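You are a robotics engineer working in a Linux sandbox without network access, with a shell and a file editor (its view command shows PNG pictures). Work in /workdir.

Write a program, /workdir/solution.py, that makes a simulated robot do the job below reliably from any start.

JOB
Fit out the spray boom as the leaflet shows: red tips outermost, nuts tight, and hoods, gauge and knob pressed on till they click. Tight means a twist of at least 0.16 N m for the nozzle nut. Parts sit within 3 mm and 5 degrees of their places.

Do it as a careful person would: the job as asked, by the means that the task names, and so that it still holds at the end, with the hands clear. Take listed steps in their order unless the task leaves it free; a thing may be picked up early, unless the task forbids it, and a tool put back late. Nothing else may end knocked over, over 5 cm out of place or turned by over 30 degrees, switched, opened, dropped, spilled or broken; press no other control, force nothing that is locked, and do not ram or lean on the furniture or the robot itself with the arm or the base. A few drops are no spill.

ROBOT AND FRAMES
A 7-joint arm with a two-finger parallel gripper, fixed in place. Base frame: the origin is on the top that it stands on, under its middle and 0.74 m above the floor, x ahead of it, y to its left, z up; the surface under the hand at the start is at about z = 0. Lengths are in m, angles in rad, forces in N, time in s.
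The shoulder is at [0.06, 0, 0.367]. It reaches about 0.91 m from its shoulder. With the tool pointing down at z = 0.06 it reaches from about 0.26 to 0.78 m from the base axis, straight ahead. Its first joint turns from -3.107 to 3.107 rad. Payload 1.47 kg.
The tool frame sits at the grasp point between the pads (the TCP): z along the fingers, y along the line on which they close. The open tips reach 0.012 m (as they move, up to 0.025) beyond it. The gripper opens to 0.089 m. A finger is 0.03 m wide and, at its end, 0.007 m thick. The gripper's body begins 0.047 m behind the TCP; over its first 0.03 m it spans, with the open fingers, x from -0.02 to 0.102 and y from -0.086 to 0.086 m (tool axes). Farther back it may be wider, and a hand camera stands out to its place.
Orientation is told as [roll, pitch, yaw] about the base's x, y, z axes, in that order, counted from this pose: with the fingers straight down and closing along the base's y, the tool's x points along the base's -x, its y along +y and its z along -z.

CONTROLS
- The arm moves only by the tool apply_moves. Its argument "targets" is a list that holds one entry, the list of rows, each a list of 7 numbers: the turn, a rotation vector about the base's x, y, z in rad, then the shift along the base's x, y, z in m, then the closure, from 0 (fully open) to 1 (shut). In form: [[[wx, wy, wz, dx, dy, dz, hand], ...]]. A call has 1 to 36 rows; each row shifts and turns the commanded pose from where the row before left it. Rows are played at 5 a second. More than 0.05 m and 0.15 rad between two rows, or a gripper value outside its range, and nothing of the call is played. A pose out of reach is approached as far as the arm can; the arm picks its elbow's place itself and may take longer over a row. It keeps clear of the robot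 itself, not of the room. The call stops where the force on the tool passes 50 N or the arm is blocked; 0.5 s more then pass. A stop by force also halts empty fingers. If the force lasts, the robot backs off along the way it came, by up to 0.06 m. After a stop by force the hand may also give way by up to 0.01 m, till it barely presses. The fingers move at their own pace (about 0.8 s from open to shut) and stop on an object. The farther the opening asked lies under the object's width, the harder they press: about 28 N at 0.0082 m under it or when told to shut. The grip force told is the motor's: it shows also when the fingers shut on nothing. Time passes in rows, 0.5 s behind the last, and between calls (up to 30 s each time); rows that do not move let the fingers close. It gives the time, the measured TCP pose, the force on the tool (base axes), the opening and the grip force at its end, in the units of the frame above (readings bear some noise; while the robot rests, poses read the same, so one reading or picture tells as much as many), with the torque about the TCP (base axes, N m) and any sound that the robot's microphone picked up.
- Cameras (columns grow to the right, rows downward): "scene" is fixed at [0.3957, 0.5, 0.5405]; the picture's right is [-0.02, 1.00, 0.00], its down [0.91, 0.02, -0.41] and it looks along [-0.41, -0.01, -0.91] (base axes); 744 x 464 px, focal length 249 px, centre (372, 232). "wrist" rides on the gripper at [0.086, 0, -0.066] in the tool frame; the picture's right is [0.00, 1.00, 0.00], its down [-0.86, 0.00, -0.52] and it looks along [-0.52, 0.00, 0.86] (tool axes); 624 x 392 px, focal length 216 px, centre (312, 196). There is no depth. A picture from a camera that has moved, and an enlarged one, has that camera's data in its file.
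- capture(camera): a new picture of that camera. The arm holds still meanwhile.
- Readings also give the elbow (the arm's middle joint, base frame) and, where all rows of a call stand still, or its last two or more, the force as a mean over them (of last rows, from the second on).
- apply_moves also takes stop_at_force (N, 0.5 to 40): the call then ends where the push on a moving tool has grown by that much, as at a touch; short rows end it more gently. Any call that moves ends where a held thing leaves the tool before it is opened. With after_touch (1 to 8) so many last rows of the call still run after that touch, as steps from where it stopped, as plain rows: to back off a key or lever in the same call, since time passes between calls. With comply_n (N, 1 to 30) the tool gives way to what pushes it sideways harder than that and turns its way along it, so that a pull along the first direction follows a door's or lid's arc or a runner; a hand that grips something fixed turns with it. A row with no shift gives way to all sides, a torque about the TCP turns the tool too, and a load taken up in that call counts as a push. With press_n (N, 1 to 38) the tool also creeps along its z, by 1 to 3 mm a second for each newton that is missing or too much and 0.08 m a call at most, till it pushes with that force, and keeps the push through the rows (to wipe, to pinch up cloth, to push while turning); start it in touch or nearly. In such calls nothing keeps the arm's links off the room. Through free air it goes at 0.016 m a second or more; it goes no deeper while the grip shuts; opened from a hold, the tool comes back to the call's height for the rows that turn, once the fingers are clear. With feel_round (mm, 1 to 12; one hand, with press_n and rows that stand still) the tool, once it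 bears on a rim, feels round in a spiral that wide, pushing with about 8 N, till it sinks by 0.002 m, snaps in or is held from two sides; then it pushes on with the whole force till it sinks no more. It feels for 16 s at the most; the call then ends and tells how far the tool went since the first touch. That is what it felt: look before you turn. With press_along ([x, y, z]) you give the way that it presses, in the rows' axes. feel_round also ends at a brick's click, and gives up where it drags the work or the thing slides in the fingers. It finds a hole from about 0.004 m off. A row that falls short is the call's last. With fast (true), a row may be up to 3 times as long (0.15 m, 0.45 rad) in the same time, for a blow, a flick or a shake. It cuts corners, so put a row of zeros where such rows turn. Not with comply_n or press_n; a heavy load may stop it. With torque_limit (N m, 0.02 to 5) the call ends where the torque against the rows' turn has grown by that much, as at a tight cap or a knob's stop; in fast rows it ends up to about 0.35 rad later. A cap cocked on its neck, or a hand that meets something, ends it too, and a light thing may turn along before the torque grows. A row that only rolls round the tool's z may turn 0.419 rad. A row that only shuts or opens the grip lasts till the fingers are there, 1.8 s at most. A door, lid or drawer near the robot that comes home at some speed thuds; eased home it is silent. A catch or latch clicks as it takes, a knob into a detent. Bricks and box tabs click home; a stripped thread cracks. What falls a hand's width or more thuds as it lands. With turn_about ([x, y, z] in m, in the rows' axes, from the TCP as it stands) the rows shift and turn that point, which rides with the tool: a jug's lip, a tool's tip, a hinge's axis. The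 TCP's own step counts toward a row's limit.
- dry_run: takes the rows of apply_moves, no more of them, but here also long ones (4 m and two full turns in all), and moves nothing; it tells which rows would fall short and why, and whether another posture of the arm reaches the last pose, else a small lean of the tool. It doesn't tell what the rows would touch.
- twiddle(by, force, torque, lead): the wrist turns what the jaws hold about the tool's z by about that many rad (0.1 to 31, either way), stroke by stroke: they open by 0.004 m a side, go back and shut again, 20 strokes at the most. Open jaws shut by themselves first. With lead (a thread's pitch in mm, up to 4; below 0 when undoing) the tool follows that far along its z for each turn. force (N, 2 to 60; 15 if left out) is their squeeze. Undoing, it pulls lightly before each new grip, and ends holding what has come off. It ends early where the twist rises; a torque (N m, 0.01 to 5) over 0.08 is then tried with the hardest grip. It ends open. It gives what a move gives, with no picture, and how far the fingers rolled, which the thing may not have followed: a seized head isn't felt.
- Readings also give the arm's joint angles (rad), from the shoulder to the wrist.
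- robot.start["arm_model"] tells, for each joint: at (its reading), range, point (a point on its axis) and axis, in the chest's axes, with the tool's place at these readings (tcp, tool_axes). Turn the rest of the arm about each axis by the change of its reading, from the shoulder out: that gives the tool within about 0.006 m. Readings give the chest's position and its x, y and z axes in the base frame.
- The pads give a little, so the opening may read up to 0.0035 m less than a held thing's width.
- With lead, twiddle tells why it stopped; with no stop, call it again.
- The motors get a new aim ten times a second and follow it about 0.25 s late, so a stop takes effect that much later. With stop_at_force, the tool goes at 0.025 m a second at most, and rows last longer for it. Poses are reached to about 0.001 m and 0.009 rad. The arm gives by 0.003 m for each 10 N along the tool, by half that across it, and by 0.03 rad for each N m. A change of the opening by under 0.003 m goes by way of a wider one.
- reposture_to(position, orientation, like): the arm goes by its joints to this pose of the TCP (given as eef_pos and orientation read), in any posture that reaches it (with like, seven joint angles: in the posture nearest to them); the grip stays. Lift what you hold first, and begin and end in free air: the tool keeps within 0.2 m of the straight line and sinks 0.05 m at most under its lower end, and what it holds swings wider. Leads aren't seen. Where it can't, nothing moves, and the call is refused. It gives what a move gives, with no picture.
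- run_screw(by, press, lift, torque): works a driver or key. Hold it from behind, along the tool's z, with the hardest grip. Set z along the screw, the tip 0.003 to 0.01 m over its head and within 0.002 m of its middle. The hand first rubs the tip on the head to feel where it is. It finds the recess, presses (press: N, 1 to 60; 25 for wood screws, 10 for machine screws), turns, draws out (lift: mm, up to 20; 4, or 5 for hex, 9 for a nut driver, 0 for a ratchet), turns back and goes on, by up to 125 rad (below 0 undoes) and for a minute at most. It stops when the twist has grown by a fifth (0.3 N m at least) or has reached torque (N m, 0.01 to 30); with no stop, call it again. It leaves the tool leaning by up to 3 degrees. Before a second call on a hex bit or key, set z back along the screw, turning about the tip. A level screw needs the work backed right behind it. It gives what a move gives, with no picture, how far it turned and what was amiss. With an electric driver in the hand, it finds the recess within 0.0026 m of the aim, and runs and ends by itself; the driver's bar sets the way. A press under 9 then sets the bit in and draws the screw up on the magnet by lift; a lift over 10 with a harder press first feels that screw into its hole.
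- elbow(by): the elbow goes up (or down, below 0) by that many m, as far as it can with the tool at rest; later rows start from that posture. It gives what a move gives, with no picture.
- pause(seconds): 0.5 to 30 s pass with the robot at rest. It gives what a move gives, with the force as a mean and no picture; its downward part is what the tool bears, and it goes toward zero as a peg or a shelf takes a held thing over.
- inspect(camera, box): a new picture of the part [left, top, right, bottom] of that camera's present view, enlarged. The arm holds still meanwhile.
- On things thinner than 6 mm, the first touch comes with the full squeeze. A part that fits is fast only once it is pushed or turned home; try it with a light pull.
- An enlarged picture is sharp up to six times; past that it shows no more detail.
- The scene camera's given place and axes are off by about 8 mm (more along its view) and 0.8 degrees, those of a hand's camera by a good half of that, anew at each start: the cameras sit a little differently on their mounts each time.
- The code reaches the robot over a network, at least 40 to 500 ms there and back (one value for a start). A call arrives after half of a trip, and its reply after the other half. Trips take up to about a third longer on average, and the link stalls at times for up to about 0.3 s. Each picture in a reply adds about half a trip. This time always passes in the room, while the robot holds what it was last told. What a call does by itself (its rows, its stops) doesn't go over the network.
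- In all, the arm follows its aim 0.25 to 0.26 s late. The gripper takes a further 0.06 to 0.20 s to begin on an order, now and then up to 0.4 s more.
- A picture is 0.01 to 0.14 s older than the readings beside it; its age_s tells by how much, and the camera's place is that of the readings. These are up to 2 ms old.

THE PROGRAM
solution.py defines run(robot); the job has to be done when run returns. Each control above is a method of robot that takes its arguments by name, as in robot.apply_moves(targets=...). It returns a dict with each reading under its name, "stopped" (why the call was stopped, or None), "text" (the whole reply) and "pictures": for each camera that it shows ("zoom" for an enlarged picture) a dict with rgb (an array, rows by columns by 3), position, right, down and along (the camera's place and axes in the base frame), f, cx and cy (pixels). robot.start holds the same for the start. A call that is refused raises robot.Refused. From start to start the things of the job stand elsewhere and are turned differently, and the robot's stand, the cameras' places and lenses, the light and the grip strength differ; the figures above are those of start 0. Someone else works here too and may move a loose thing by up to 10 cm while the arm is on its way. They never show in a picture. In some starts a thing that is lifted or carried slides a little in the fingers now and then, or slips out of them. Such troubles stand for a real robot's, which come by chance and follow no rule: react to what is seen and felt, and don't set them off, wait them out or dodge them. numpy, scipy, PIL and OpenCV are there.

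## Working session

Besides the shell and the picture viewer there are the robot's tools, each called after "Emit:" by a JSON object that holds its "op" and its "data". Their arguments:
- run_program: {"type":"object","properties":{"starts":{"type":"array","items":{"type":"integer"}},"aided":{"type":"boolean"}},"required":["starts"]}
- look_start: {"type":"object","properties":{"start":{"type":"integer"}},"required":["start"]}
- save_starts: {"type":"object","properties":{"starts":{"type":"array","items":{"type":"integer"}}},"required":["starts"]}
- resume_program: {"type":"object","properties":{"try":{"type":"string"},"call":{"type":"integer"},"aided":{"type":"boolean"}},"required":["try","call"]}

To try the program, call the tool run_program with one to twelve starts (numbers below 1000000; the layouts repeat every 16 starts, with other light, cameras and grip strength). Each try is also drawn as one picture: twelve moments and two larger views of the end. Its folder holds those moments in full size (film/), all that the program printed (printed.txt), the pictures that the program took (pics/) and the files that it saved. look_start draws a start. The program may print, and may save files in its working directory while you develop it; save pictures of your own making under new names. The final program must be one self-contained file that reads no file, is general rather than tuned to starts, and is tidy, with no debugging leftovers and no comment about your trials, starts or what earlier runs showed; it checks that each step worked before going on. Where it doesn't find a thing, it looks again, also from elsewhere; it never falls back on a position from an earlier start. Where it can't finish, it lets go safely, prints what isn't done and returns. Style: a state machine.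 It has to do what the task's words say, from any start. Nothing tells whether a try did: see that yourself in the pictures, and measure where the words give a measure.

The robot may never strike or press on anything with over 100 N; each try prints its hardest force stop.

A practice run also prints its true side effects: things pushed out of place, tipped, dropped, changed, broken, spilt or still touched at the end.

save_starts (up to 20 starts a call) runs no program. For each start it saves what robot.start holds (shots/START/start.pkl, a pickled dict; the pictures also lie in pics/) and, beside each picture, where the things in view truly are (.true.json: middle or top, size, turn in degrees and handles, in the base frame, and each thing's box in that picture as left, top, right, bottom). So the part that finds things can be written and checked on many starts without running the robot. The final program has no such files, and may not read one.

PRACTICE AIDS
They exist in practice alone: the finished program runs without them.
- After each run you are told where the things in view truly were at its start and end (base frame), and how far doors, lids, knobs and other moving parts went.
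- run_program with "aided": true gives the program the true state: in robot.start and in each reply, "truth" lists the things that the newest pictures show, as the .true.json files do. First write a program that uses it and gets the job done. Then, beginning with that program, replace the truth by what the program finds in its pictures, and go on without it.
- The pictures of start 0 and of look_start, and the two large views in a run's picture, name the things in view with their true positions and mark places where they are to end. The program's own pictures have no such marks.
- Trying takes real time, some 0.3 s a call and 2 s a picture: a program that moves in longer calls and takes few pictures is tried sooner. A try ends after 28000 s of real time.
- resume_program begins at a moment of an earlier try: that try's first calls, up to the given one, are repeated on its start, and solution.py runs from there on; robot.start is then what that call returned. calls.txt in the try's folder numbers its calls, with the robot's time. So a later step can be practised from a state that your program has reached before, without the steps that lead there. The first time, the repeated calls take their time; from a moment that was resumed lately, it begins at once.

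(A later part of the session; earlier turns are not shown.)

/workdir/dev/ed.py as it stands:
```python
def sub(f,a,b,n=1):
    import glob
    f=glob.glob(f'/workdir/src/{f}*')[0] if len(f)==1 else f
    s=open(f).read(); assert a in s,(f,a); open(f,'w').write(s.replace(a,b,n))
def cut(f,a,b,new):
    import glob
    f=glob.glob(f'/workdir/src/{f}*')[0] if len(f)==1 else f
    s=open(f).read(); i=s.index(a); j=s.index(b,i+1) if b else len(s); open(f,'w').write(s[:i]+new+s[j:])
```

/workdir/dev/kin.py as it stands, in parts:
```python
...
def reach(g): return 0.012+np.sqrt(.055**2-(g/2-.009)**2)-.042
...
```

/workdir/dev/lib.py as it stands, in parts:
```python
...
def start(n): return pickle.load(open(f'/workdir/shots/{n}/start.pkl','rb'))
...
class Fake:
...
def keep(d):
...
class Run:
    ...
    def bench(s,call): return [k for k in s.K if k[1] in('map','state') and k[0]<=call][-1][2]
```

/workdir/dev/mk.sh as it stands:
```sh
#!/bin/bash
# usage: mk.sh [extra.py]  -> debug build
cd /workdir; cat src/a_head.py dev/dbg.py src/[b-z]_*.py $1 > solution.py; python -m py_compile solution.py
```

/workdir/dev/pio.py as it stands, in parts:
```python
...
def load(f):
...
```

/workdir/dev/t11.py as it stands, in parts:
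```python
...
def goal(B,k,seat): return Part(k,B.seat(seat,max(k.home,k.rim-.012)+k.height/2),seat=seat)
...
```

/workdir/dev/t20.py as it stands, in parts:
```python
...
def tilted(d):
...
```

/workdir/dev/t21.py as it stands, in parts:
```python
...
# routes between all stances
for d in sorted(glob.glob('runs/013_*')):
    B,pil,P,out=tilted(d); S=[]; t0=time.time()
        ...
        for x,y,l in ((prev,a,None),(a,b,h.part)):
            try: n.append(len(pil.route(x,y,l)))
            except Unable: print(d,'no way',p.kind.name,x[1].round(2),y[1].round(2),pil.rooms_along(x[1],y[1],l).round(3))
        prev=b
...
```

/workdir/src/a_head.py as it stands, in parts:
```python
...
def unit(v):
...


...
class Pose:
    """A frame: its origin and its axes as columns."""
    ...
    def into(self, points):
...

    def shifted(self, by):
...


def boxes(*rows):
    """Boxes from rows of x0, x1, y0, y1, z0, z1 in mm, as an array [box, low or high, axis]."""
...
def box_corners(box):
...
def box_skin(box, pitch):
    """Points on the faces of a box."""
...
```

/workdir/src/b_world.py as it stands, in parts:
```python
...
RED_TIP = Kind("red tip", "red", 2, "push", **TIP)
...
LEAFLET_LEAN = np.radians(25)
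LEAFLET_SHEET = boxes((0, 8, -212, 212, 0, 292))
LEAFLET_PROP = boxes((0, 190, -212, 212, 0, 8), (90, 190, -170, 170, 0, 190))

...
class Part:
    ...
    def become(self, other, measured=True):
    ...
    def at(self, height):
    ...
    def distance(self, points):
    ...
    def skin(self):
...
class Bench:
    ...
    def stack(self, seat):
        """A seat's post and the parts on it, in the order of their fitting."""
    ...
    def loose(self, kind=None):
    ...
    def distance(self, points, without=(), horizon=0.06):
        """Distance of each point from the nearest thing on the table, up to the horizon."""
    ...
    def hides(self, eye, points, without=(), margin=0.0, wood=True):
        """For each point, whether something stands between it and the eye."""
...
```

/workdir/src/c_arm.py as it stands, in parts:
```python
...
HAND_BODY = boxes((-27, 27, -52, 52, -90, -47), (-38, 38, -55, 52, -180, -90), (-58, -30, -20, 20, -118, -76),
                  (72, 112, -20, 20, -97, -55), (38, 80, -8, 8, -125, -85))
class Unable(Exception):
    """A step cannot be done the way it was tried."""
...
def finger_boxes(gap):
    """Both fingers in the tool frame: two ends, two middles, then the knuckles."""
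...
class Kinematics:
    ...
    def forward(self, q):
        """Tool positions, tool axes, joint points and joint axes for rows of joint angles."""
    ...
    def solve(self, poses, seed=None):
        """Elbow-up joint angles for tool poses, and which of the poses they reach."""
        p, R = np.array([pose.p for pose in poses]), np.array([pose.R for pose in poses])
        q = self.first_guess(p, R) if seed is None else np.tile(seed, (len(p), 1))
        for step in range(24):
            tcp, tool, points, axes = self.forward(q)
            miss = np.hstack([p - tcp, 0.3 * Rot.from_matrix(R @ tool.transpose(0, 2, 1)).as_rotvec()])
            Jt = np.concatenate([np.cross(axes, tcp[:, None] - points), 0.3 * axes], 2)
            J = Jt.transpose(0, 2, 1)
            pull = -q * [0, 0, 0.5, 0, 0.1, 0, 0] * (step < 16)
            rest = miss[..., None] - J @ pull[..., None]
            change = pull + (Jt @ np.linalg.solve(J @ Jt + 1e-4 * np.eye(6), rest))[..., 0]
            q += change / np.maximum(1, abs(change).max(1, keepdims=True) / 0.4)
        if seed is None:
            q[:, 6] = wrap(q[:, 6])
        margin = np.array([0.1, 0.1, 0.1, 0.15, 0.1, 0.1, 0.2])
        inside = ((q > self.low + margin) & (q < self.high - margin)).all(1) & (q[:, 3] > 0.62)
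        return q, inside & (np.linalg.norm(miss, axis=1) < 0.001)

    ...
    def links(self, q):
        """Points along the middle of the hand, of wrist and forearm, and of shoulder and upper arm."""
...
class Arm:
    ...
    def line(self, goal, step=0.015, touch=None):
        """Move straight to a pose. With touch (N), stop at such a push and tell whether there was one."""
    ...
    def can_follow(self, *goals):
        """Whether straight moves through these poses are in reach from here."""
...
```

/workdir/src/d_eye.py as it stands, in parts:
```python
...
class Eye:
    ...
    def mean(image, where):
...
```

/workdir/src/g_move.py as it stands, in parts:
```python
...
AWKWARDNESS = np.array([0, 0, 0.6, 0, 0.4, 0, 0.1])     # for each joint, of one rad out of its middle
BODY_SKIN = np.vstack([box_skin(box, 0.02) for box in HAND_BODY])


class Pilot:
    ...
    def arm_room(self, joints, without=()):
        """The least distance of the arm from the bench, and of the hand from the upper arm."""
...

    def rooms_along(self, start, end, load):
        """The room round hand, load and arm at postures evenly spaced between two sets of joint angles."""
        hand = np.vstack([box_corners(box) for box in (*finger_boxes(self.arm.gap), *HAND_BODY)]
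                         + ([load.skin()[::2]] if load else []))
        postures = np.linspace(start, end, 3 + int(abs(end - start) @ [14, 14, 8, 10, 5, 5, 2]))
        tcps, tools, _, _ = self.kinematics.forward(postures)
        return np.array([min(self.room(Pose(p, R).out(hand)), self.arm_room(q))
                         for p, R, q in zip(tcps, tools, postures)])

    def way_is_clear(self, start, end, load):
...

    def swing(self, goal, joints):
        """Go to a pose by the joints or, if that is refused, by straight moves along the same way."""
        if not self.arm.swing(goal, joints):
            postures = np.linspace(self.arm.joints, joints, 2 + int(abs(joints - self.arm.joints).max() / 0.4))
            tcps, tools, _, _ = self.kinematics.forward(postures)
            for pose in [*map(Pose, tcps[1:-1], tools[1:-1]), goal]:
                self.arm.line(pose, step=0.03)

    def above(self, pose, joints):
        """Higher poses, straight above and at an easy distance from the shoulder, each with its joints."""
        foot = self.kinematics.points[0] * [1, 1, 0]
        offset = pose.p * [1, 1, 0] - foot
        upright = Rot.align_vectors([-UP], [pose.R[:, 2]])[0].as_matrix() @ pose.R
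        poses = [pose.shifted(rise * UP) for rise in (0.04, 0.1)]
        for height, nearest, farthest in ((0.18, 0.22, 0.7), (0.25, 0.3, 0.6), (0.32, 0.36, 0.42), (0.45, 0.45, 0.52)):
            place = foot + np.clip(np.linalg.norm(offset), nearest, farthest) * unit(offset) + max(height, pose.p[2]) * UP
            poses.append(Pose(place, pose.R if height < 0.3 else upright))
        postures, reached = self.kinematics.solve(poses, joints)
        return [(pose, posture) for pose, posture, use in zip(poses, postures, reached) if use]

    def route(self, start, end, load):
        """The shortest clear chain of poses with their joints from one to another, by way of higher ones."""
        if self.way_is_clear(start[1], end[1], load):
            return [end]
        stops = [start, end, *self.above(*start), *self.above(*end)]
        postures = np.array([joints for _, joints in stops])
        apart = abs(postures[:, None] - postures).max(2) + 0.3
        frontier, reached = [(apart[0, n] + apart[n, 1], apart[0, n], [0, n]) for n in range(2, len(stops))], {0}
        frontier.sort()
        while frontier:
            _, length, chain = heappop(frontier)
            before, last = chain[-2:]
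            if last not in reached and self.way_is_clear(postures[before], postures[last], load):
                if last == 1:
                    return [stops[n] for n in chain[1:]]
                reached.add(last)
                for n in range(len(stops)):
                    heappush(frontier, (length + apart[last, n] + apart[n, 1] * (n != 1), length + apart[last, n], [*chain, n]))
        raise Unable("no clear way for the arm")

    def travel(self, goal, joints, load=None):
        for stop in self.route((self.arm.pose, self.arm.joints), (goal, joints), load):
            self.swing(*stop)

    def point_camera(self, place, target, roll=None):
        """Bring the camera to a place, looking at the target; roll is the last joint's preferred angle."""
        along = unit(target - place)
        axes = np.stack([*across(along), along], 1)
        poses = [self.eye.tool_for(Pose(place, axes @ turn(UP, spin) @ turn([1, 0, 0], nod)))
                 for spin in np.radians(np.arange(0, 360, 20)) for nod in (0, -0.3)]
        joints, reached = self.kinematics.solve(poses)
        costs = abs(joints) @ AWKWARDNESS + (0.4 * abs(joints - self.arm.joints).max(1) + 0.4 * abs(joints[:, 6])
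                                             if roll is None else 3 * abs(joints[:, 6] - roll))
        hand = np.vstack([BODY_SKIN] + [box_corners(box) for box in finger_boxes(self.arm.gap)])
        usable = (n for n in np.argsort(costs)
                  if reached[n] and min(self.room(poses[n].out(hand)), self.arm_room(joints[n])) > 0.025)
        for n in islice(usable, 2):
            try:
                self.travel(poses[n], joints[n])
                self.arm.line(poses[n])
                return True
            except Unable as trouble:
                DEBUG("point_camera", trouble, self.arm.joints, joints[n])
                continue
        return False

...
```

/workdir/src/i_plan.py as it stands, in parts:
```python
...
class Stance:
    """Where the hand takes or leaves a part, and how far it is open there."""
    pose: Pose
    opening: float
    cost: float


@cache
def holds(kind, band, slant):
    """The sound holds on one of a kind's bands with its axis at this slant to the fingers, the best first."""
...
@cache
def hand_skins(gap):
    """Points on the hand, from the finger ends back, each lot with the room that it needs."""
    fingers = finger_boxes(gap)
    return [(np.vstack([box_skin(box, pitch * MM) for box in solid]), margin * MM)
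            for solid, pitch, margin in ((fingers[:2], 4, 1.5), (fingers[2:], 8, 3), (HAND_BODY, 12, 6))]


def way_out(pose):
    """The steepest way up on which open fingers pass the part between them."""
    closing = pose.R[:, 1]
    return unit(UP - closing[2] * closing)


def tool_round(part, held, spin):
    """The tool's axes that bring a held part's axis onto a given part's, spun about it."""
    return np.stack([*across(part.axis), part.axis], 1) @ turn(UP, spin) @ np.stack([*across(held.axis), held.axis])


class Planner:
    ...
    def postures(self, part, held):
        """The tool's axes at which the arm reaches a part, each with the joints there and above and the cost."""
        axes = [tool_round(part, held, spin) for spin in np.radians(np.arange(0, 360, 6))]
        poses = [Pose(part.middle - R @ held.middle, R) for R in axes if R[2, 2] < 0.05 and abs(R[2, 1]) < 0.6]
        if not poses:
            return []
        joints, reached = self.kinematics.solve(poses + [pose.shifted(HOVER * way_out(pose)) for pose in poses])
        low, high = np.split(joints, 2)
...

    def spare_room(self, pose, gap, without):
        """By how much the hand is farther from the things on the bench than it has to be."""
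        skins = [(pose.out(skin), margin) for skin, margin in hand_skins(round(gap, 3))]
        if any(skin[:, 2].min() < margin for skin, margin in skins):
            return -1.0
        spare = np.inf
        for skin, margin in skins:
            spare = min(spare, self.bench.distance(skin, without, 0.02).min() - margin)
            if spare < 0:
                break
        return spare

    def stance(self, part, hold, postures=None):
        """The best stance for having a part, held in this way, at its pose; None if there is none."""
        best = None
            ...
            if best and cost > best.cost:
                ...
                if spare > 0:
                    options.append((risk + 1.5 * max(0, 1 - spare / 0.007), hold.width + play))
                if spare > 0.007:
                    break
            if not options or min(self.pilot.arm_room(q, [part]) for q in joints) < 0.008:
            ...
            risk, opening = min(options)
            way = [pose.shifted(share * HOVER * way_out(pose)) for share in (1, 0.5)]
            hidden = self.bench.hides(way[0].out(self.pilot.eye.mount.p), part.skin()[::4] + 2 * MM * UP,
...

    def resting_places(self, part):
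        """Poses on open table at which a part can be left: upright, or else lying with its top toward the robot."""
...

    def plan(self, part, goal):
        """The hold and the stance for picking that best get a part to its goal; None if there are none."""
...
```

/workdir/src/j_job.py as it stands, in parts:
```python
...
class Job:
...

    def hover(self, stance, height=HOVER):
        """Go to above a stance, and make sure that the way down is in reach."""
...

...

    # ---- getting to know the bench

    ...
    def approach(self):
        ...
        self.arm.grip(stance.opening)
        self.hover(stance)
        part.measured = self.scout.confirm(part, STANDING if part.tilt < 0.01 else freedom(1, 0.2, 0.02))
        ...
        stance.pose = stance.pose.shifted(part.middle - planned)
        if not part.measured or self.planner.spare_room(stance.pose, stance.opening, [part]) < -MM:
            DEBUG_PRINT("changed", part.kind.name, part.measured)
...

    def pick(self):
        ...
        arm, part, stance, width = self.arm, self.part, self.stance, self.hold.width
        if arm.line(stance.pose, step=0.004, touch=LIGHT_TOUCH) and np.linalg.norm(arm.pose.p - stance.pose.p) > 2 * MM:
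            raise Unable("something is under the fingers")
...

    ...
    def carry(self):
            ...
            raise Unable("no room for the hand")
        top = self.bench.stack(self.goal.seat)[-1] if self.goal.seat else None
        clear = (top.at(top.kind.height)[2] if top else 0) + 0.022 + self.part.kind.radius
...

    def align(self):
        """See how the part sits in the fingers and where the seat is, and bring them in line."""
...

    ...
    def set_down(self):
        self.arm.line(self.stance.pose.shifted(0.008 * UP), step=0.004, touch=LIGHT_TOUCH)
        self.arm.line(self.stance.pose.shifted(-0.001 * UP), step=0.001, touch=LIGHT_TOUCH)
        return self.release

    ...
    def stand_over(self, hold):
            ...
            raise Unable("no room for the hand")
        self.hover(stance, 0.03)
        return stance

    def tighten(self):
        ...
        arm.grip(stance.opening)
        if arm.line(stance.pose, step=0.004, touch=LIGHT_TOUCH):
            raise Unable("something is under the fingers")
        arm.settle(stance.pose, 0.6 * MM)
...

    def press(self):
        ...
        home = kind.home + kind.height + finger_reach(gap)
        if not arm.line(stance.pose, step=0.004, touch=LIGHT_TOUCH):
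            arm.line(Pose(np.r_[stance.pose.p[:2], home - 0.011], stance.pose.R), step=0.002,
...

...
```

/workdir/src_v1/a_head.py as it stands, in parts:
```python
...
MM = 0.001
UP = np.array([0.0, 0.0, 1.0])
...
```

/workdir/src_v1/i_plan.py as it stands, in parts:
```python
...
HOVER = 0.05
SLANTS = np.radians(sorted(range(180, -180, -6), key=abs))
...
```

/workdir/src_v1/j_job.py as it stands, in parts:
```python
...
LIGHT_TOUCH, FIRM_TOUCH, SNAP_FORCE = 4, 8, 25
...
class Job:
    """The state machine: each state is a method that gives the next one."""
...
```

```bash
cd /workdir; cat > dev/t22.py <<'E'
from t20 import *
B,pil,P,out=tilted('runs/013_start41')
q=np.array([-0.76,0.37,0,2.3,0,0.48,0.29]); K=pil.kinematics
tcp,tool,_,_=K.forward(q[None]); pose=Pose(tcp[0],tool[0]); print(pose.p,B.boom.into(pose.p),B.leaflet.into(pose.p))
def parts(q):
    hand,fore,up=K.links(q); return (np.linalg.norm(np.vstack([hand,fore[:2]])[:,None]-up,axis=2).min()-.12, B.distance(np.vstack([fore,up[3:]]),(),.1)-.05)
print(parts(q))
for p,j in pil.above(pose,q): print(p.p,j.round(2),parts(j),pil.rooms_along(q,j,None).round(3))
B,pil,P,out=tilted('runs/013_start19')
for p in B.loose():
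    if np.linalg.norm(p.middle)<.35: print(p.kind.name,p.middle,B.boom.into(p.middle))
print(B.boom.p,B.boom.yaw)
E
python dev/t22.py
```

```text
[ 0.3887 -0.3124  0.1037] [ 0.266  -0.2767  0.1037] [ 0.0903 -0.2905  0.1037]
(np.float64(0.2761077661288764), array([0.0431, 0.05  , 0.05  , 0.05  , 0.05  , 0.05  , 0.05  , 0.05  , 0.05  , 0.05  , 0.05  ]))
[ 0.3887 -0.3124  0.1437] [-0.76  0.27 -0.    2.3  -0.    0.59  0.29] (np.float64(0.2805375360516312), array([0.05, 0.05, 0.05, 0.05, 0.05, 0.05, 0.05, 0.05, 0.05, 0.05, 0.05])) [ 0.006  0.002 -0.002 -0.001 -0.003]
[ 0.3887 -0.3124  0.2037] [-0.76  0.13 -0.    2.27 -0.    0.75  0.29] (np.float64(0.2880448419249652), array([0.05, 0.05, 0.05, 0.05, 0.05, 0.05, 0.05, 0.05, 0.05, 0.05, 0.05])) [ 0.006  0.001 -0.004 -0.003 -0.002 -0.004  0.002 -0.002]
[ 0.3887 -0.3124  0.18  ] [-0.76  0.18 -0.    2.28 -0.    0.69  0.29] (np.float64(0.28499068420641427), array([0.05, 0.05, 0.05, 0.05, 0.05, 0.05, 0.05, 0.05, 0.05, 0.05, 0.05])) [ 0.006  0.    -0.003 -0.003 -0.001  0.   ]
[ 0.3887 -0.3124  0.25  ] [-0.76  0.05 -0.    2.22 -0.    0.89  0.29] (np.float64(0.29422939871011805), array([0.05, 0.05, 0.05, 0.05, 0.05, 0.05, 0.05, 0.05, 0.05, 0.05, 0.05])) [ 0.006  0.002 -0.003 -0.003 -0.002 -0.003  0.001  0.     0.01   0.021]
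[ 0.3645 -0.2893  0.32  ] [-0.76 -0.15  0.    2.23 -0.    1.07  0.29] (np.float64(0.2961571903534238), array([0.05, 0.05, 0.05, 0.05, 0.05, 0.05, 0.05, 0.05, 0.05, 0.05, 0.05])) [ 0.006 -0.    -0.001 -0.003 -0.004 -0.001  0.003  0.006  0.022  0.033  0.042  0.05   0.05 ]
[ 0.3887 -0.3124  0.45  ] [-0.76 -0.08  0.    1.78 -0.    1.44  0.29] (np.float64(0.3058130176728386), array([0.05, 0.05, 0.05, 0.05, 0.05, 0.05, 0.05, 0.05, 0.05, 0.05, 0.05])) [ 0.006  0.006  0.005  0.004  0.001 -0.003  0.002  0.004  0.012  0.019  0.026  0.032  0.034  0.038  0.042  0.048  0.05   0.05   0.05 ]
red tip [ 0.1534 -0.0934  0.01  ] [-0.1059 -0.2863  0.01  ]
blue tip [ 0.2123 -0.0961  0.01  ] [-0.0624 -0.2465  0.01  ]
nut [ 0.0878 -0.1519  0.0108] [-0.1109 -0.3741  0.0108]
hood [ 0.1806 -0.2102  0.0248] [-0.004  -0.3496  0.0248]
[0.4308 0.0341 0.    ] -0.7858018356128322
```

Emit:
{"op": "look_start", "data": {"start": 9}}

```text
t: 0.0
eef_pos: [0.2896, 0.3031, 0.2675]
orientation: [0.0, 0.0, 0.0]
force: [0.1, 0.3, 0.9]
wrist_torque: [0.03, -0.02, 0.0]
finger_gap: 0.0888
gripper_force: 0.0
joint angles: [0.817, -0.223, 0.103, 2.456, 0.03, 0.908, -2.243]
elbow: [0.0454, -0.0051, 0.6637]
chest position: [0.0001, 0.0001, 0.3671]
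chest axes: [[1.0, 0.0, 0.0], [0.0, 1.0, 0.0], [0.0, 0.0, 1.0]]
pictures: runs/016_start9/pics/000_scene.png, runs/016_start9/pics/000_wrist.png
```

View /workdir/runs/016_start9/pics/000_scene.png

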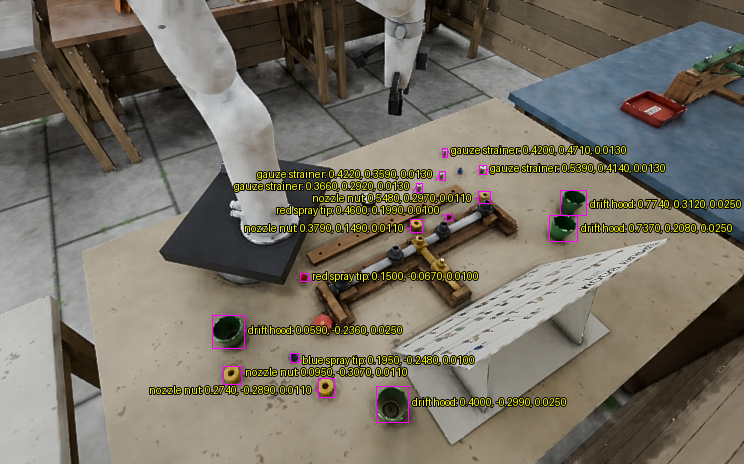

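View /workdir/runs/014_start38/film.png

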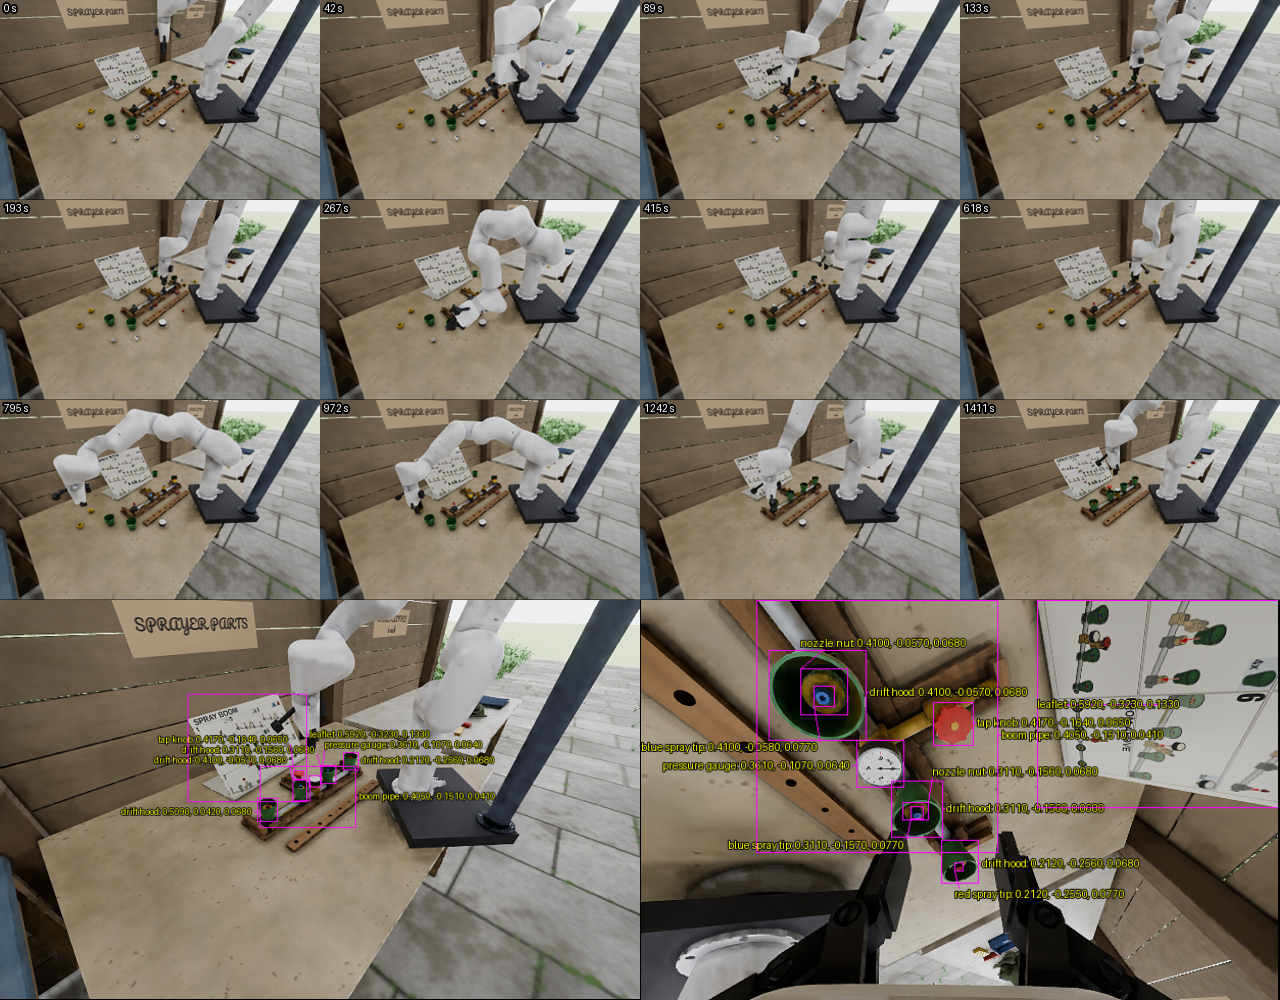

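```bash
cd /workdir/dev && python - <<'E'
from ed import *
sub('i','''    pose: Pose
    opening: float
    cost: float
''','''    pose: Pose
    opening: float
    way: list           # the shifts by which the hand leaves
    cost: float
''')
cut('i','def way_out','def tool_round','''def way_out(axes, seated):
    """The shifts that leave a part: as steeply up as open fingers can, and from the table then back along the hand."""
    steep = unit(UP - axes[2, 1] * axes[:, 1])
    return [HOVER * steep] if seated or axes[2, 2] < -0.99 else [0.3 * HOVER * steep, -0.7 * HOVER * axes[:, 2]]


''')
sub('i','poses + [pose.shifted(HOVER * way_out(pose)) for pose in poses]','poses + [pose.shifted(sum(way_out(pose.R, part.seat))) for pose in poses]')
cut('i','            way = [pose.shifted(share','    def resting_places','''            way = way_out(R, part.seat)
            above = pose.shifted(sum(way))
            cost += risk + self.bench.hides(above.out(self.pilot.eye.mount.p), part.skin()[::4] + 2 * MM * UP,
                                            [part, *self.bench.stack(part.seat or "")]).mean()
            if ((best is None or cost < best.cost)
                    and all(self.spare_room(pose.shifted(shift), opening, [part]) > 0 for shift in (way[0] / 2, way[0], sum(way)))
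                    and self.pilot.can_leave(above, joints[1], opening)):
                best = Stance(pose, opening, way, cost)
        return best

''')
cut('g','    def rooms_along','    def swing','''    def way_is_clear(self, start, end, hand):
        """Whether the arm and these points of the hand keep their room between two sets of joint angles."""
        postures = np.linspace(start, end, 3 + int(abs(end - start) @ [14, 14, 8, 10, 5, 5, 2]))
        tcps, tools, _, _ = self.kinematics.forward(postures)

        def room(n):
            return min(self.room(Pose(tcps[n], tools[n]).out(hand)), self.arm_room(postures[n]))

        first, last = room(0), room(-1)
        needed = min(0.022, 0.7 * first, 0.7 * last, first - MM)
        return last > needed and all(room(n) > needed for n in range(1, len(postures) - 1))

''')
sub('g','''        poses = [pose.shifted(rise * UP) for rise in (0.04, 0.1)]
''','''        poses = [pose.shifted(shift) for shift in (0.04 * UP, 0.1 * UP, 0.02 * unit(offset) - 0.06 * pose.R[:, 2])]
''')
sub('g','def route(self, start, end, load):','def route(self, start, end, hand):')
sub('g','self.way_is_clear(start[1], end[1], load)','self.way_is_clear(start[1], end[1], hand)')
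sub('g','postures[last], load)','postures[last], hand)')
cut('g','    def travel(','    def point_camera','''    def can_leave(self, pose, joints, gap):
        """Whether there is a clear way from a pose up into free air."""
        return any(self.route((pose, joints), high, hand_points(gap)) for high in self.above(pose, joints)[-2:])

    def travel(self, goal, joints, load=None):
        route = self.route((self.arm.pose, self.arm.joints), (goal, joints), hand_points(self.arm.gap, load))
        if not route:
            raise Unable("no clear way for the arm")
        for stop in route:
            self.swing(*stop)

''')
sub('g','''[*chain, n]))
        raise Unable("no clear way for the arm")''','''[*chain, n]))
        return []''')
sub('g','''BODY_SKIN = np.vstack([box_skin(box, 0.02) for box in HAND_BODY])
''','''BODY_SKIN = np.vstack([box_skin(box, 0.035) for box in HAND_BODY])


def hand_points(gap, load=None):
    return np.vstack([BODY_SKIN, *map(box_corners, finger_boxes(gap)), *([load.skin()[::2]] if load else [])])
''')
sub('g','''        hand = np.vstack([BODY_SKIN] + [box_corners(box) for box in finger_boxes(self.arm.gap)])
''','''        hand = hand_points(self.arm.gap)
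''')
cut('j','    def hover(','    # ---- getting to know','''    def hover(self, stance):
        """Go to above a stance, and make sure that the way down is in reach."""
        pose = stance.pose.shifted(sum(stance.way))
        (joints,), (reached,) = self.pilot.kinematics.solve([pose])
        self.stance = stance
        if reached:
            self.pilot.travel(pose, joints, self.hold.part if self.arm.holding else None)
            self.arm.line(pose)
        if not reached or not self.arm.can_follow(stance.pose):
            raise Unable("the place is out of reach")

    def descend(self, short=0.0):
        """Go gently down to the stance, or to so much above it; tells whether something was touched on the way."""
        pose, way = self.stance.pose, self.stance.way
        poses = [pose.shifted(shift) for shift in (*way[:-1], short * UP)]
        return any(self.arm.line(pose, step=0.004, touch=LIGHT_TOUCH) for pose in poses)

    def rise(self):
        for shift in self.stance.way if self.stance else [HOVER * UP]:
            self.arm.line(self.arm.aim.shifted(shift), step=0.01)

''')
sub('j','if arm.line(stance.pose, step=0.004, touch=LIGHT_TOUCH) and np.linalg','if self.descend() and np.linalg')
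cut('j','        top = self.bench.stack(self.goal.seat)[-1] if','    def align','''        if self.goal.seat:
            top = self.bench.stack(self.goal.seat)[-1]
            stance.way = [(top.at(top.kind.height) - self.goal.at(0)) * UP + (0.022 + self.kind.radius) * UP]
        self.hover(stance)
        return self.align if self.goal.seat else self.set_down

''')
sub('j','''        self.arm.line(self.stance.pose.shifted(0.008 * UP), step=0.004, touch=LIGHT_TOUCH)
''','''        self.descend(short=0.008)
''')
sub('j','self.hover(stance, 0.03)','self.hover(stance)')
sub('j','''        if arm.line(stance.pose, step=0.004, touch=LIGHT_TOUCH):
''','''        if self.descend():
''')
sub('j','if not arm.line(stance.pose, step=0.004, touch=LIGHT_TOUCH):','if not self.descend():')
E
cd ..; sed -i 's/pil.route(x,y,l)))/pil.route(x,y,hand_points(h.width+.012,l))))/' dev/t21.py; python dev/t21.py | grep -v '# plan'; python dev/t20.py | grep -v '# plan'
```

```text
runs/013_start0 [ 0 26 10] 6 2
runs/013_start19 [ 0 21 14  1] 22 3
runs/013_start36 [ 0 24 12] 13 2
runs/013_start37 [ 0 20 15  1] 9 3
runs/013_start38 [ 0 24 10  2] 5 2
runs/013_start41 no plan red tip
runs/013_start41 [ 1 19 12  2] 19 4
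runs/013_start43 [ 0 21 15] 6 3
runs/013_start46 [ 0 27  9] 5 1
runs/013_start36 strainer [-0.1175  0.1048  0.0185] [-0.3464  0.1218  0.9301] robot [-0.2793 -0.2203  0.    ]
    nozzle 1 slant -18 foot [ 7.   0.  17.5] hc 0.04 lean 4 play 12 cost 0.54 askew -0 | lean 18 dir [-0.309   0.0001 -0.9511] cost 0.50 q [-1.5  0.2  0.   2.6  0.   0.7  0. ] 3.5
    nozzle 4 slant -18 foot [ 7.   0.  17.5] hc 0.04 lean 4 play 12 cost 0.54 askew -0 | lean 18 dir [-0.1546 -0.2676 -0.9511] cost 0.50 q [-0.6  0.7 -0.   1.7 -0.   1.1 -0. ] 3.1
runs/013_start36 red tip [-0.1603 -0.0059  0.0072] [-0.9139 -0.3314 -0.2346] robot [-0.2793 -0.2203  0.    ]
    nozzle 1 NONE 3.2
    nozzle 4 slant 102 foot [-26.   0.  -4.] hc 2.95 lean 6 play 12 cost 0.75 askew 12 | lean 90 dir [ 0.9134 -0.407  -0.    ] cost 3.70 q [ 0.1  1.2 -0.2  1.5 -1.1  1.6  2.7] 3.5
runs/013_start37 red tip [-0.0765 -0.01    0.0071] [ 0.976   0.0076 -0.2174] robot [-0.2878 -0.1885  0.    ]
    nozzle 1 NONE 3.4
    nozzle 4 slant 102 foot [-26.   0.  -5.] hc 2.76 lean 1 play 12 cost 0.09 askew 12 | lean 90 dir [ 0.7074 -0.7068 -0.    ] cost 3.59 q [ 0.8  1.3 -0.2  1.2 -0.9  1.9  2.6] 3.7
runs/013_start43 red tip [-0.0557  0.0096  0.0067] [-0.9565  0.1512 -0.2495] robot [-0.2693 -0.2295  0.    ]
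    nozzle 1 NONE 2.8
    nozzle 4 slant 102 foot [-26.   0.  -5.] hc 2.76 lean 2 play 12 cost 1.63 askew 12 | lean 90 dir [ 0.6693 -0.743  -0.    ] cost 3.58 q [ 1.5  1.6 -0.2  0.7 -0.9  2.1  2.4] 2.8
```

```bash
cd /workdir/dev && python - <<'E'
from ed import *
sub('b','''LEAFLET_SHEET = boxes((0, 8, -212, 212, 0, 292))
LEAFLET_PROP = boxes((0, 190, -212, 212, 0, 8), (90, 190, -170, 170, 0, 190))''','''LEAFLET_SHEET = boxes((0, 60, -214, 214, 0, 294))
LEAFLET_PROP = boxes((60, 190, -214, 214, 0, 130), (120, 190, -214, 214, 0, 250))''')
E
cd ..; python - <<'E'
import re
s=open('dev/t21.py').read()
s=s.replace("            except Unable: print(d,'no way',p.kind.name,x[1].round(2),y[1].round(2),pil.rooms_along(x[1],y[1],l).round(3))","            except Unable: pass\n            if not n[-1]: print(d,'no way',p.kind.name,x[1].round(2),y[1].round(2),l is None)")
s=s.replace("sorted(glob.glob('runs/013_*'))","sys.argv[1:] or sorted(glob.glob('runs/013_*'))")
open('dev/t21.py','w').write(s)
E
python dev/t21.py runs/013_start41 | grep -v '# plan'
```

```text
runs/013_start41 no plan red tip
runs/013_start41 [ 0 19 12  3] 22 4
```

```bash
cd /workdir; cat >> dev/lib.py <<'E'
def job(n,B):
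    n=[m for m in (n,n%16) if os.path.exists(f'/workdir/shots/{m}')][0]
    j=Job(Fake(n)); j.bench.__dict__.update(B.__dict__)
    for p in j.bench.parts: p.measured=True
    return j
E
cat > dev/t23.py <<'E'
from lib import *
for d in ('runs/013_start41','runs/013_start19'):
    j=job(int(d[-2:]),keep(d)[0][2]); j.kind=RED_TIP
    j.part=min(j.bench.loose(RED_TIP),key=lambda p:np.linalg.norm(p.middle)); t=time.time(); j.plan(); print(time.time()-t)
    if j.part.kind is not RED_TIP:
        j.part.become(j.goal); j.part=min(j.bench.loose(RED_TIP),key=lambda p:np.linalg.norm(p.middle)); j.plan()
    print(j.pilot.kinematics.solve([j.stance.pose]))
E
python dev/t23.py; dev/mk.sh
```

```text
  # plan red tip inf
  # plan red tip inf
  # plan red tip inf
  # plan red tip inf
  # plan red tip inf
  # plan red tip inf
  # plan red tip inf
  # plan red tip inf
  # plan red tip inf
  # plan red tip inf
  # plan red tip inf
  # plan red tip inf
  # plan red tip inf
  # plan red tip inf
  # plan red tip inf
  # plan red tip inf
  # plan red tip inf
  # plan red tip inf
  # plan red tip infTraceback (most recent call last):
  File "/workdir/dev/t23.py", line 4, in <module>
    j.part=min(j.bench.loose(RED_TIP),key=lambda p:np.linalg.norm(p.middle)); t=time.time(); j.plan(); print(time.time()-t)
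                                                                                             ~~~~~~^^
  File "/workdir/src/j_job.py", line 172, in plan
    raise Unable("no way to grip the part")
lib.Unable: no way to grip the part
```

```bash
cd /workdir; cat > dev/t24.py <<'E'
from lib import *
d='runs/013_start41'
j=job(41,keep(d)[0][2]); B=j.bench; P=j.planner; pil=j.pilot
p=min(B.loose(RED_TIP),key=lambda p:np.linalg.norm(p.middle))
print(p.middle,B.boom.into(p.middle),B.boom.p,B.boom.yaw)
for o in sorted(B.loose(),key=lambda o:np.linalg.norm(o.middle-p.middle))[1:5]: print(o.kind.name,o.middle)
for rem in (0,1):
  if rem: B.parts=[x for x in B.parts if x.seat or x is p]
  R_=[]
  for slant in SLANTS[abs(SLANTS)<1.3]:
    H=holds(RED_TIP,0,slant)
    if not H: continue
    for R,q,c in P.postures(p,H[0].part):
        for h in H:
            pose=Pose(p.middle-R@h.part.middle,R)
            rooms=[min(B.distance(pose.out(s),[p]).min(),pose.out(s)[:,2].min())-m for s,m in hand_skins(.018)]
            if min(rooms)>-.004:
                way=way_out(R,None)
                R_.append((min(rooms),f"slant {np.degrees(slant):.0f} z {R[:,2].round(2)} hc {h.cost:.1f} rooms {np.array(rooms)*1e3} arm {[round(pil.arm_room(x,[p]),3) for x in q]} way {[round(P.spare_room(pose.shifted(s),.018,[p]),4) for s in (way[0]/2,way[0],sum(way))]} q {q[0].round(2)}"))
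  R_.sort(reverse=True); print(rem,len(R_)); [print(r[1].replace('np.float64','')) for r in R_[:12]]
E
python dev/t24.py
```

```text
[ 0.1508 -0.0663  0.01  ] [-0.0762 -0.2711  0.01  ] [0.3965 0.0714 0.    ] -0.7859520547115846
knob [ 0.2294 -0.1704  0.01  ]
blue tip [ 0.1967 -0.2457  0.01  ]
hood [ 0.0612 -0.2386  0.0248]
nut [ 0.0954 -0.3069  0.0107]
0 4
slant -36 z [-0.51 -0.29 -0.81] hc 1.8 rooms [ 6.3133 -2.7105 -2.1866] arm [(0.05), (0.05)] way [(-0.0027), (-0.0027), (0.0098)] q [-0.01  0.34 -0.1   2.93 -0.71  0.51  0.09]
slant -36 z [-0.51 -0.29 -0.81] hc 1.6 rooms [ 5.9088 -2.965  -2.5911] arm [(0.05), (0.05)] way [(-0.003), (-0.003), (0.0096)] q [-0.01  0.34 -0.1   2.93 -0.71  0.51  0.09]
slant -36 z [-0.51 -0.29 -0.81] hc 1.5 rooms [ 5.5043 -3.2195 -2.9956] arm [(0.05), (0.05)] way [(-0.0032), (-0.0032), (0.0093)] q [-0.01  0.34 -0.1   2.93 -0.71  0.51  0.09]
slant -36 z [-0.44 -0.39 -0.81] hc 2.0 rooms [-3.679   0.5654 -2.5124] arm [(0.05), (0.05)] way [(-0.0016), (-0.0016), (0.0139)] q [ 0.07  0.33 -0.11  2.95 -0.9   0.5   0.15]
1 4
slant -36 z [-0.51 -0.29 -0.81] hc 1.8 rooms [ 6.3133 -2.7105 -2.1866] arm [(0.05), (0.05)] way [(-0.0027), (-0.0027), (0.0098)] q [-0.01  0.34 -0.1   2.93 -0.71  0.51  0.09]
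slant -36 z [-0.51 -0.29 -0.81] hc 1.6 rooms [ 5.9088 -2.965  -2.5911] arm [(0.05), (0.05)] way [(-0.003), (-0.003), (0.0096)] q [-0.01  0.34 -0.1   2.93 -0.71  0.51  0.09]
slant -36 z [-0.51 -0.29 -0.81] hc 1.5 rooms [ 5.5043 -3.2195 -2.9956] arm [(0.05), (0.05)] way [(-0.0032), (-0.0032), (0.0093)] q [-0.01  0.34 -0.1   2.93 -0.71  0.51  0.09]
slant -36 z [-0.44 -0.39 -0.81] hc 2.0 rooms [-3.679   0.5654 -2.5124] arm [(0.05), (0.05)] way [(-0.0016), (-0.0016), (0.0139)] q [ 0.07  0.33 -0.11  2.95 -0.9   0.5   0.15]
```

```bash
cd /workdir; cat > dev/t24.py <<'E'
from lib import *
d='runs/013_start41'
j=job(41,keep(d)[0][2]); B=j.bench; P=j.planner; pil=j.pilot
p=min(B.loose(RED_TIP),key=lambda p:np.linalg.norm(p.middle)); print(pil.kinematics.low,pil.kinematics.high)
B.parts=[x for x in B.parts if x.seat or x is p]
for slant in np.radians([-42,-36,-30,-24,24,30,36,42]):
    H=holds(RED_TIP,0,slant)
    for spin in np.radians(np.arange(0,360,6)):
        R=tool_round(p,H[0].part,spin); best=[]
        for h in H:
            pose=Pose(p.middle-R@h.part.middle,R)
            rooms=[min(B.distance(pose.out(s),[p]).min(),pose.out(s)[:,2].min())-m for s,m in hand_skins(.018)]
            sk=np.vstack([s for s,m in hand_skins(.018)]); dd=B.distance(pose.out(sk),[p]); w=sk[dd.argmin()]
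            best.append((min(rooms),np.array(rooms)*1e3,w*1e3,pose.out(w),h.cost,pose))
        b=max(best,key=lambda b:b[0])
        if b[0]>-.004:
            q,ok=pil.kinematics.solve([b[-1],b[-1].shifted(sum(way_out(R,None)))])
            if q[0,3]<3.2: print(round(np.degrees(slant)),round(np.degrees(np.arctan2(-R[1,2],-R[0,2]))),b[1].round(1),b[2].round(),b[3].round(3),round(b[4],1),ok,q[0].round(2))
E
python dev/t24.py
```

```text
[-3.0543 -2.0246 -3.0543 -0.0524 -3.0543 -1.6581 -3.0543] [3.0543 2.0595 3.0543 3.1591 3.0543 3.1067 3.0543]
-36 30 [ 6.3 -2.7 -2.2] [-20. -47. -25.] [ 0.135 -0.021  0.069] 1.8 [ True  True] [-0.04  0.31 -0.09  2.95 -0.73  0.52  0.09]
-36 42 [-3.7  0.6 -2.5] [-27. -52. -47.] [ 0.138 -0.007  0.081] 2.0 [ True  True] [ 0.13  0.37 -0.12  2.93 -0.84  0.49  0.14]
-30 36 [-1.3  0.6 -2.2] [ 20.  47. -25.] [ 0.221 -0.073  0.041] 1.9 [ True False] [-0.05  0.31 -0.12  2.97 -0.96  0.41  0.19]
-24 12 [ 5.7  0.2 -3.6] [ 72.  20. -55.] [ 0.252 -0.065  0.057] 1.5 [False False] [-0.35  0.22 -0.11  3.04 -0.84  0.32  0.17]
-24 18 [ 5.7  0.1 -1.9] [ 20.  32. -19.] [ 0.195 -0.085  0.045] 1.5 [False False] [-0.35  0.22 -0.1   3.04 -0.95  0.32  0.2 ]
-24 30 [ 1.3  1.6 -3. ] [-27. -52. -47.] [ 0.138 -0.014  0.086] 1.9 [False False] [-0.25  0.26 -0.11  3.01 -1.12  0.33  0.26]
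24 12 [ 8.2  0.3 -3.9] [ 82.  20. -87.] [ 0.113 -0.054  0.151] 1.7 [False False] [-0.4   0.2  -0.1   3.05 -0.87  0.33 -2.96]
30 12 [ 7.6  0.7 -3.8] [ 82.  20. -66.] [ 0.112 -0.054  0.136] 1.4 [False False] [-0.28  0.24 -0.09  3.   -0.66  0.43 -3.05]
30 18 [ 7.2  1.  -0.4] [-20. -32. -19.] [ 0.194 -0.086  0.044] 1.7 [False False] [-0.23  0.25 -0.09  3.   -0.72  0.43 -3.04]
30 24 [ 4.2 -1.2 -2.2] [-20. -47. -25.] [ 0.209 -0.092  0.047] 1.5 [False False] [-0.17  0.27 -0.1   2.99 -0.8   0.42 -3.02]
30 36 [-1.3  0.6 -2.7] [ 82.  20. -55.] [ 0.122 -0.062  0.118] 1.9 [False False] [-0.05  0.31 -0.12  2.97 -0.96  0.41 -2.96]
36 -30 [-0.7 -3.5 -3.4] [-20.  11. -32.] [ 0.204 -0.085  0.044] 1.8 [False False] [-0.57  0.37 -0.01  2.82 -0.05  0.58  3.14]
36 -24 [-0.7 -2.7 -4. ] [-20.  11. -32.] [ 0.206 -0.079  0.044] 1.8 [False False] [-0.51  0.37 -0.02  2.82 -0.1   0.58  3.14]
36 12 [ 8.4  1.  -3.8] [ 92.  20. -55.] [ 0.111 -0.054  0.138] 1.7 [False False] [-0.19  0.3  -0.07  2.92 -0.5   0.55 -3.11]
36 18 [11.  -0.  -0.4] [ 20.  32. -12.] [ 0.136 -0.037  0.063] 2.1 [False False] [-0.16  0.28 -0.08  2.94 -0.58  0.55 -3.09]
36 24 [ 9.3 -1.6  0. ] [ 20.  47. -25.] [ 0.136 -0.021  0.072] 2.0 [False False] [-0.1   0.29 -0.08  2.95 -0.66  0.54 -3.08]
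36 30 [ 6.3 -2.7 -1.9] [ 20.  47. -25.] [ 0.135 -0.021  0.069] 1.8 [False False] [-0.04  0.31 -0.09  2.95 -0.73  0.52 -3.05]
36 36 [ 2.8 -2.6 -3.5] [ 20.  47. -25.] [ 0.135 -0.02   0.066] 1.5 [False False] [ 0.03  0.33 -0.1   2.94 -0.79  0.51 -3.03]
36 42 [-3.7  0.6 -2.5] [ 27.  52. -47.] [ 0.138 -0.007  0.081] 2.0 [False False] [ 0.13  0.37 -0.12  2.93 -0.84  0.49 -3.  ]
42 -30 [ 8.4 -1.1 -1.4] [ 20. -47. -25.] [ 0.137 -0.112  0.071] 1.9 [False False] [-0.57  0.39 -0.01  2.77 -0.05  0.71  3.14]
42 18 [ 8.6 -1.7 -0.3] [-20. -40. -25.] [ 0.198 -0.093  0.044] 1.5 [False False] [-0.08  0.37 -0.07  2.86 -0.48  0.64 -3.12]
42 24 [10.4 -1.9  1.3] [-20. -47. -25.] [ 0.205 -0.094  0.046] 2.0 [False False] [-0.02  0.36 -0.08  2.87 -0.54  0.64 -3.11]
42 30 [10.4 -3.  -1.5] [ 20.  47. -25.] [ 0.135 -0.021  0.073] 2.0 [False False] [ 0.03  0.35 -0.08  2.89 -0.61  0.63 -3.09]
```

```bash
cd /workdir/dev && python - <<'E'
from ed import *
cut('i','@cache\ndef hand_skins','def way_out','''@cache
def hand_skins(gap):
    """Points on the hand, from the finger ends back, each lot with the room that it needs and the room that is ample."""
    fingers = finger_boxes(gap)
    return [(np.vstack([box_skin(box, pitch * MM) for box in solid]), least * MM, ample * MM)
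            for solid, pitch, least, ample in ((fingers[:2], 4, 1.4, 6), (fingers[2:], 8, 1, 10), (HAND_BODY, 12, 2.5, 16))]


''')
cut('i','    def spare_room','    def stance','''    def spare_room(self, pose, gap, without):
        """How much room the hand has: 0 where it has the least that it needs, 1 where it has ample."""
        skins = [(pose.out(skin), least, ample) for skin, least, ample in hand_skins(round(gap, 3))]
        spare = min(1, *((skin[:, 2].min() - least) / (0.6 * ample - least) for skin, least, ample in skins))
        for skin, least, ample in skins:
            if spare > 0:
                spare = min(spare, (self.bench.distance(skin, without, 0.02).min() - least) / (ample - least))
        return spare

''')
sub('i','''                    options.append((risk + 1.5 * max(0, 1 - spare / 0.007), hold.width + play))
                if spare > 0.007:
''','''                    options.append((risk + (1 - spare) + 1.5 * (1 - spare) ** 4, hold.width + play))
                if spare == 1:
''')
sub('j','stance.opening, [part]) < -MM:','stance.opening, [part]) < -0.15:')
sub('c','margin = np.array([0.1, 0.1, 0.1, 0.15, 0.1, 0.1, 0.2])','margin = np.array([0.1, 0.1, 0.1, 0.08, 0.1, 0.1, 0.15])')
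E
cd ..; python dev/t23.py 2>&1| uniq -c; python dev/t20.py | grep -v '# plan'; dev/mk.sh
```

```text
     19   # plan red tip inf
      1 Traceback (most recent call last):
      1   File "/workdir/dev/t23.py", line 4, in <module>
      1     j.part=min(j.bench.loose(RED_TIP),key=lambda p:np.linalg.norm(p.middle)); t=time.time(); j.plan(); print(time.time()-t)
      1                                                                                              ~~~~~~^^
      1   File "/workdir/src/j_job.py", line 172, in plan
      1     raise Unable("no way to grip the part")
      1 lib.Unable: no way to grip the part
runs/013_start36 strainer [-0.1175  0.1048  0.0185] [-0.3464  0.1218  0.9301] robot [-0.2793 -0.2203  0.    ]
    nozzle 1 slant -18 foot [ 7.   0.  17.5] hc 0.04 lean 4 play 12 cost 0.54 askew -0 | lean 18 dir [-0.309   0.0001 -0.9511] cost 0.43 q [-1.5  0.2  0.   2.6  0.   0.7  0. ] 1.8
    nozzle 4 slant -18 foot [ 7.   0.  17.5] hc 0.04 lean 4 play 12 cost 0.54 askew -0 | lean 18 dir [-0.1546 -0.2676 -0.9511] cost 0.44 q [-0.6  0.7 -0.   1.7 -0.   1.1 -0. ] 1.5
runs/013_start36 red tip [-0.1603 -0.0059  0.0072] [-0.9139 -0.3314 -0.2346] robot [-0.2793 -0.2203  0.    ]
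    nozzle 1 NONE 3.2
    nozzle 4 slant 102 foot [-26.   0.  -5.] hc 2.76 lean 2 play 12 cost 0.42 askew 12 | lean 90 dir [ 0.9134 -0.407  -0.    ] cost 3.70 q [ 0.1  1.2 -0.2  1.5 -1.1  1.6  2.7] 3.4
runs/013_start37 red tip [-0.0765 -0.01    0.0071] [ 0.976   0.0076 -0.2174] robot [-0.2878 -0.1885  0.    ]
    nozzle 1 NONE 3.1
    nozzle 4 slant 102 foot [-26.   0.  -5.] hc 2.76 lean 1 play 12 cost 0.09 askew 12 | lean 90 dir [ 0.6296 -0.7769 -0.    ] cost 3.81 q [ 0.7  1.4 -0.1  1.  -0.9  2.   2.5] 3.5
runs/013_start43 red tip [-0.0557  0.0096  0.0067] [-0.9565  0.1512 -0.2495] robot [-0.2693 -0.2295  0.    ]
    nozzle 1 NONE 3.1
    nozzle 4 slant 102 foot [-26.   0.  -5.] hc 2.76 lean 2 play 12 cost 1.31 askew 12 | lean 90 dir [ 0.7433 -0.669  -0.    ] cost 3.59 q [ 1.6  1.4 -0.2  1.  -0.9  1.9  2.5] 3.4
```

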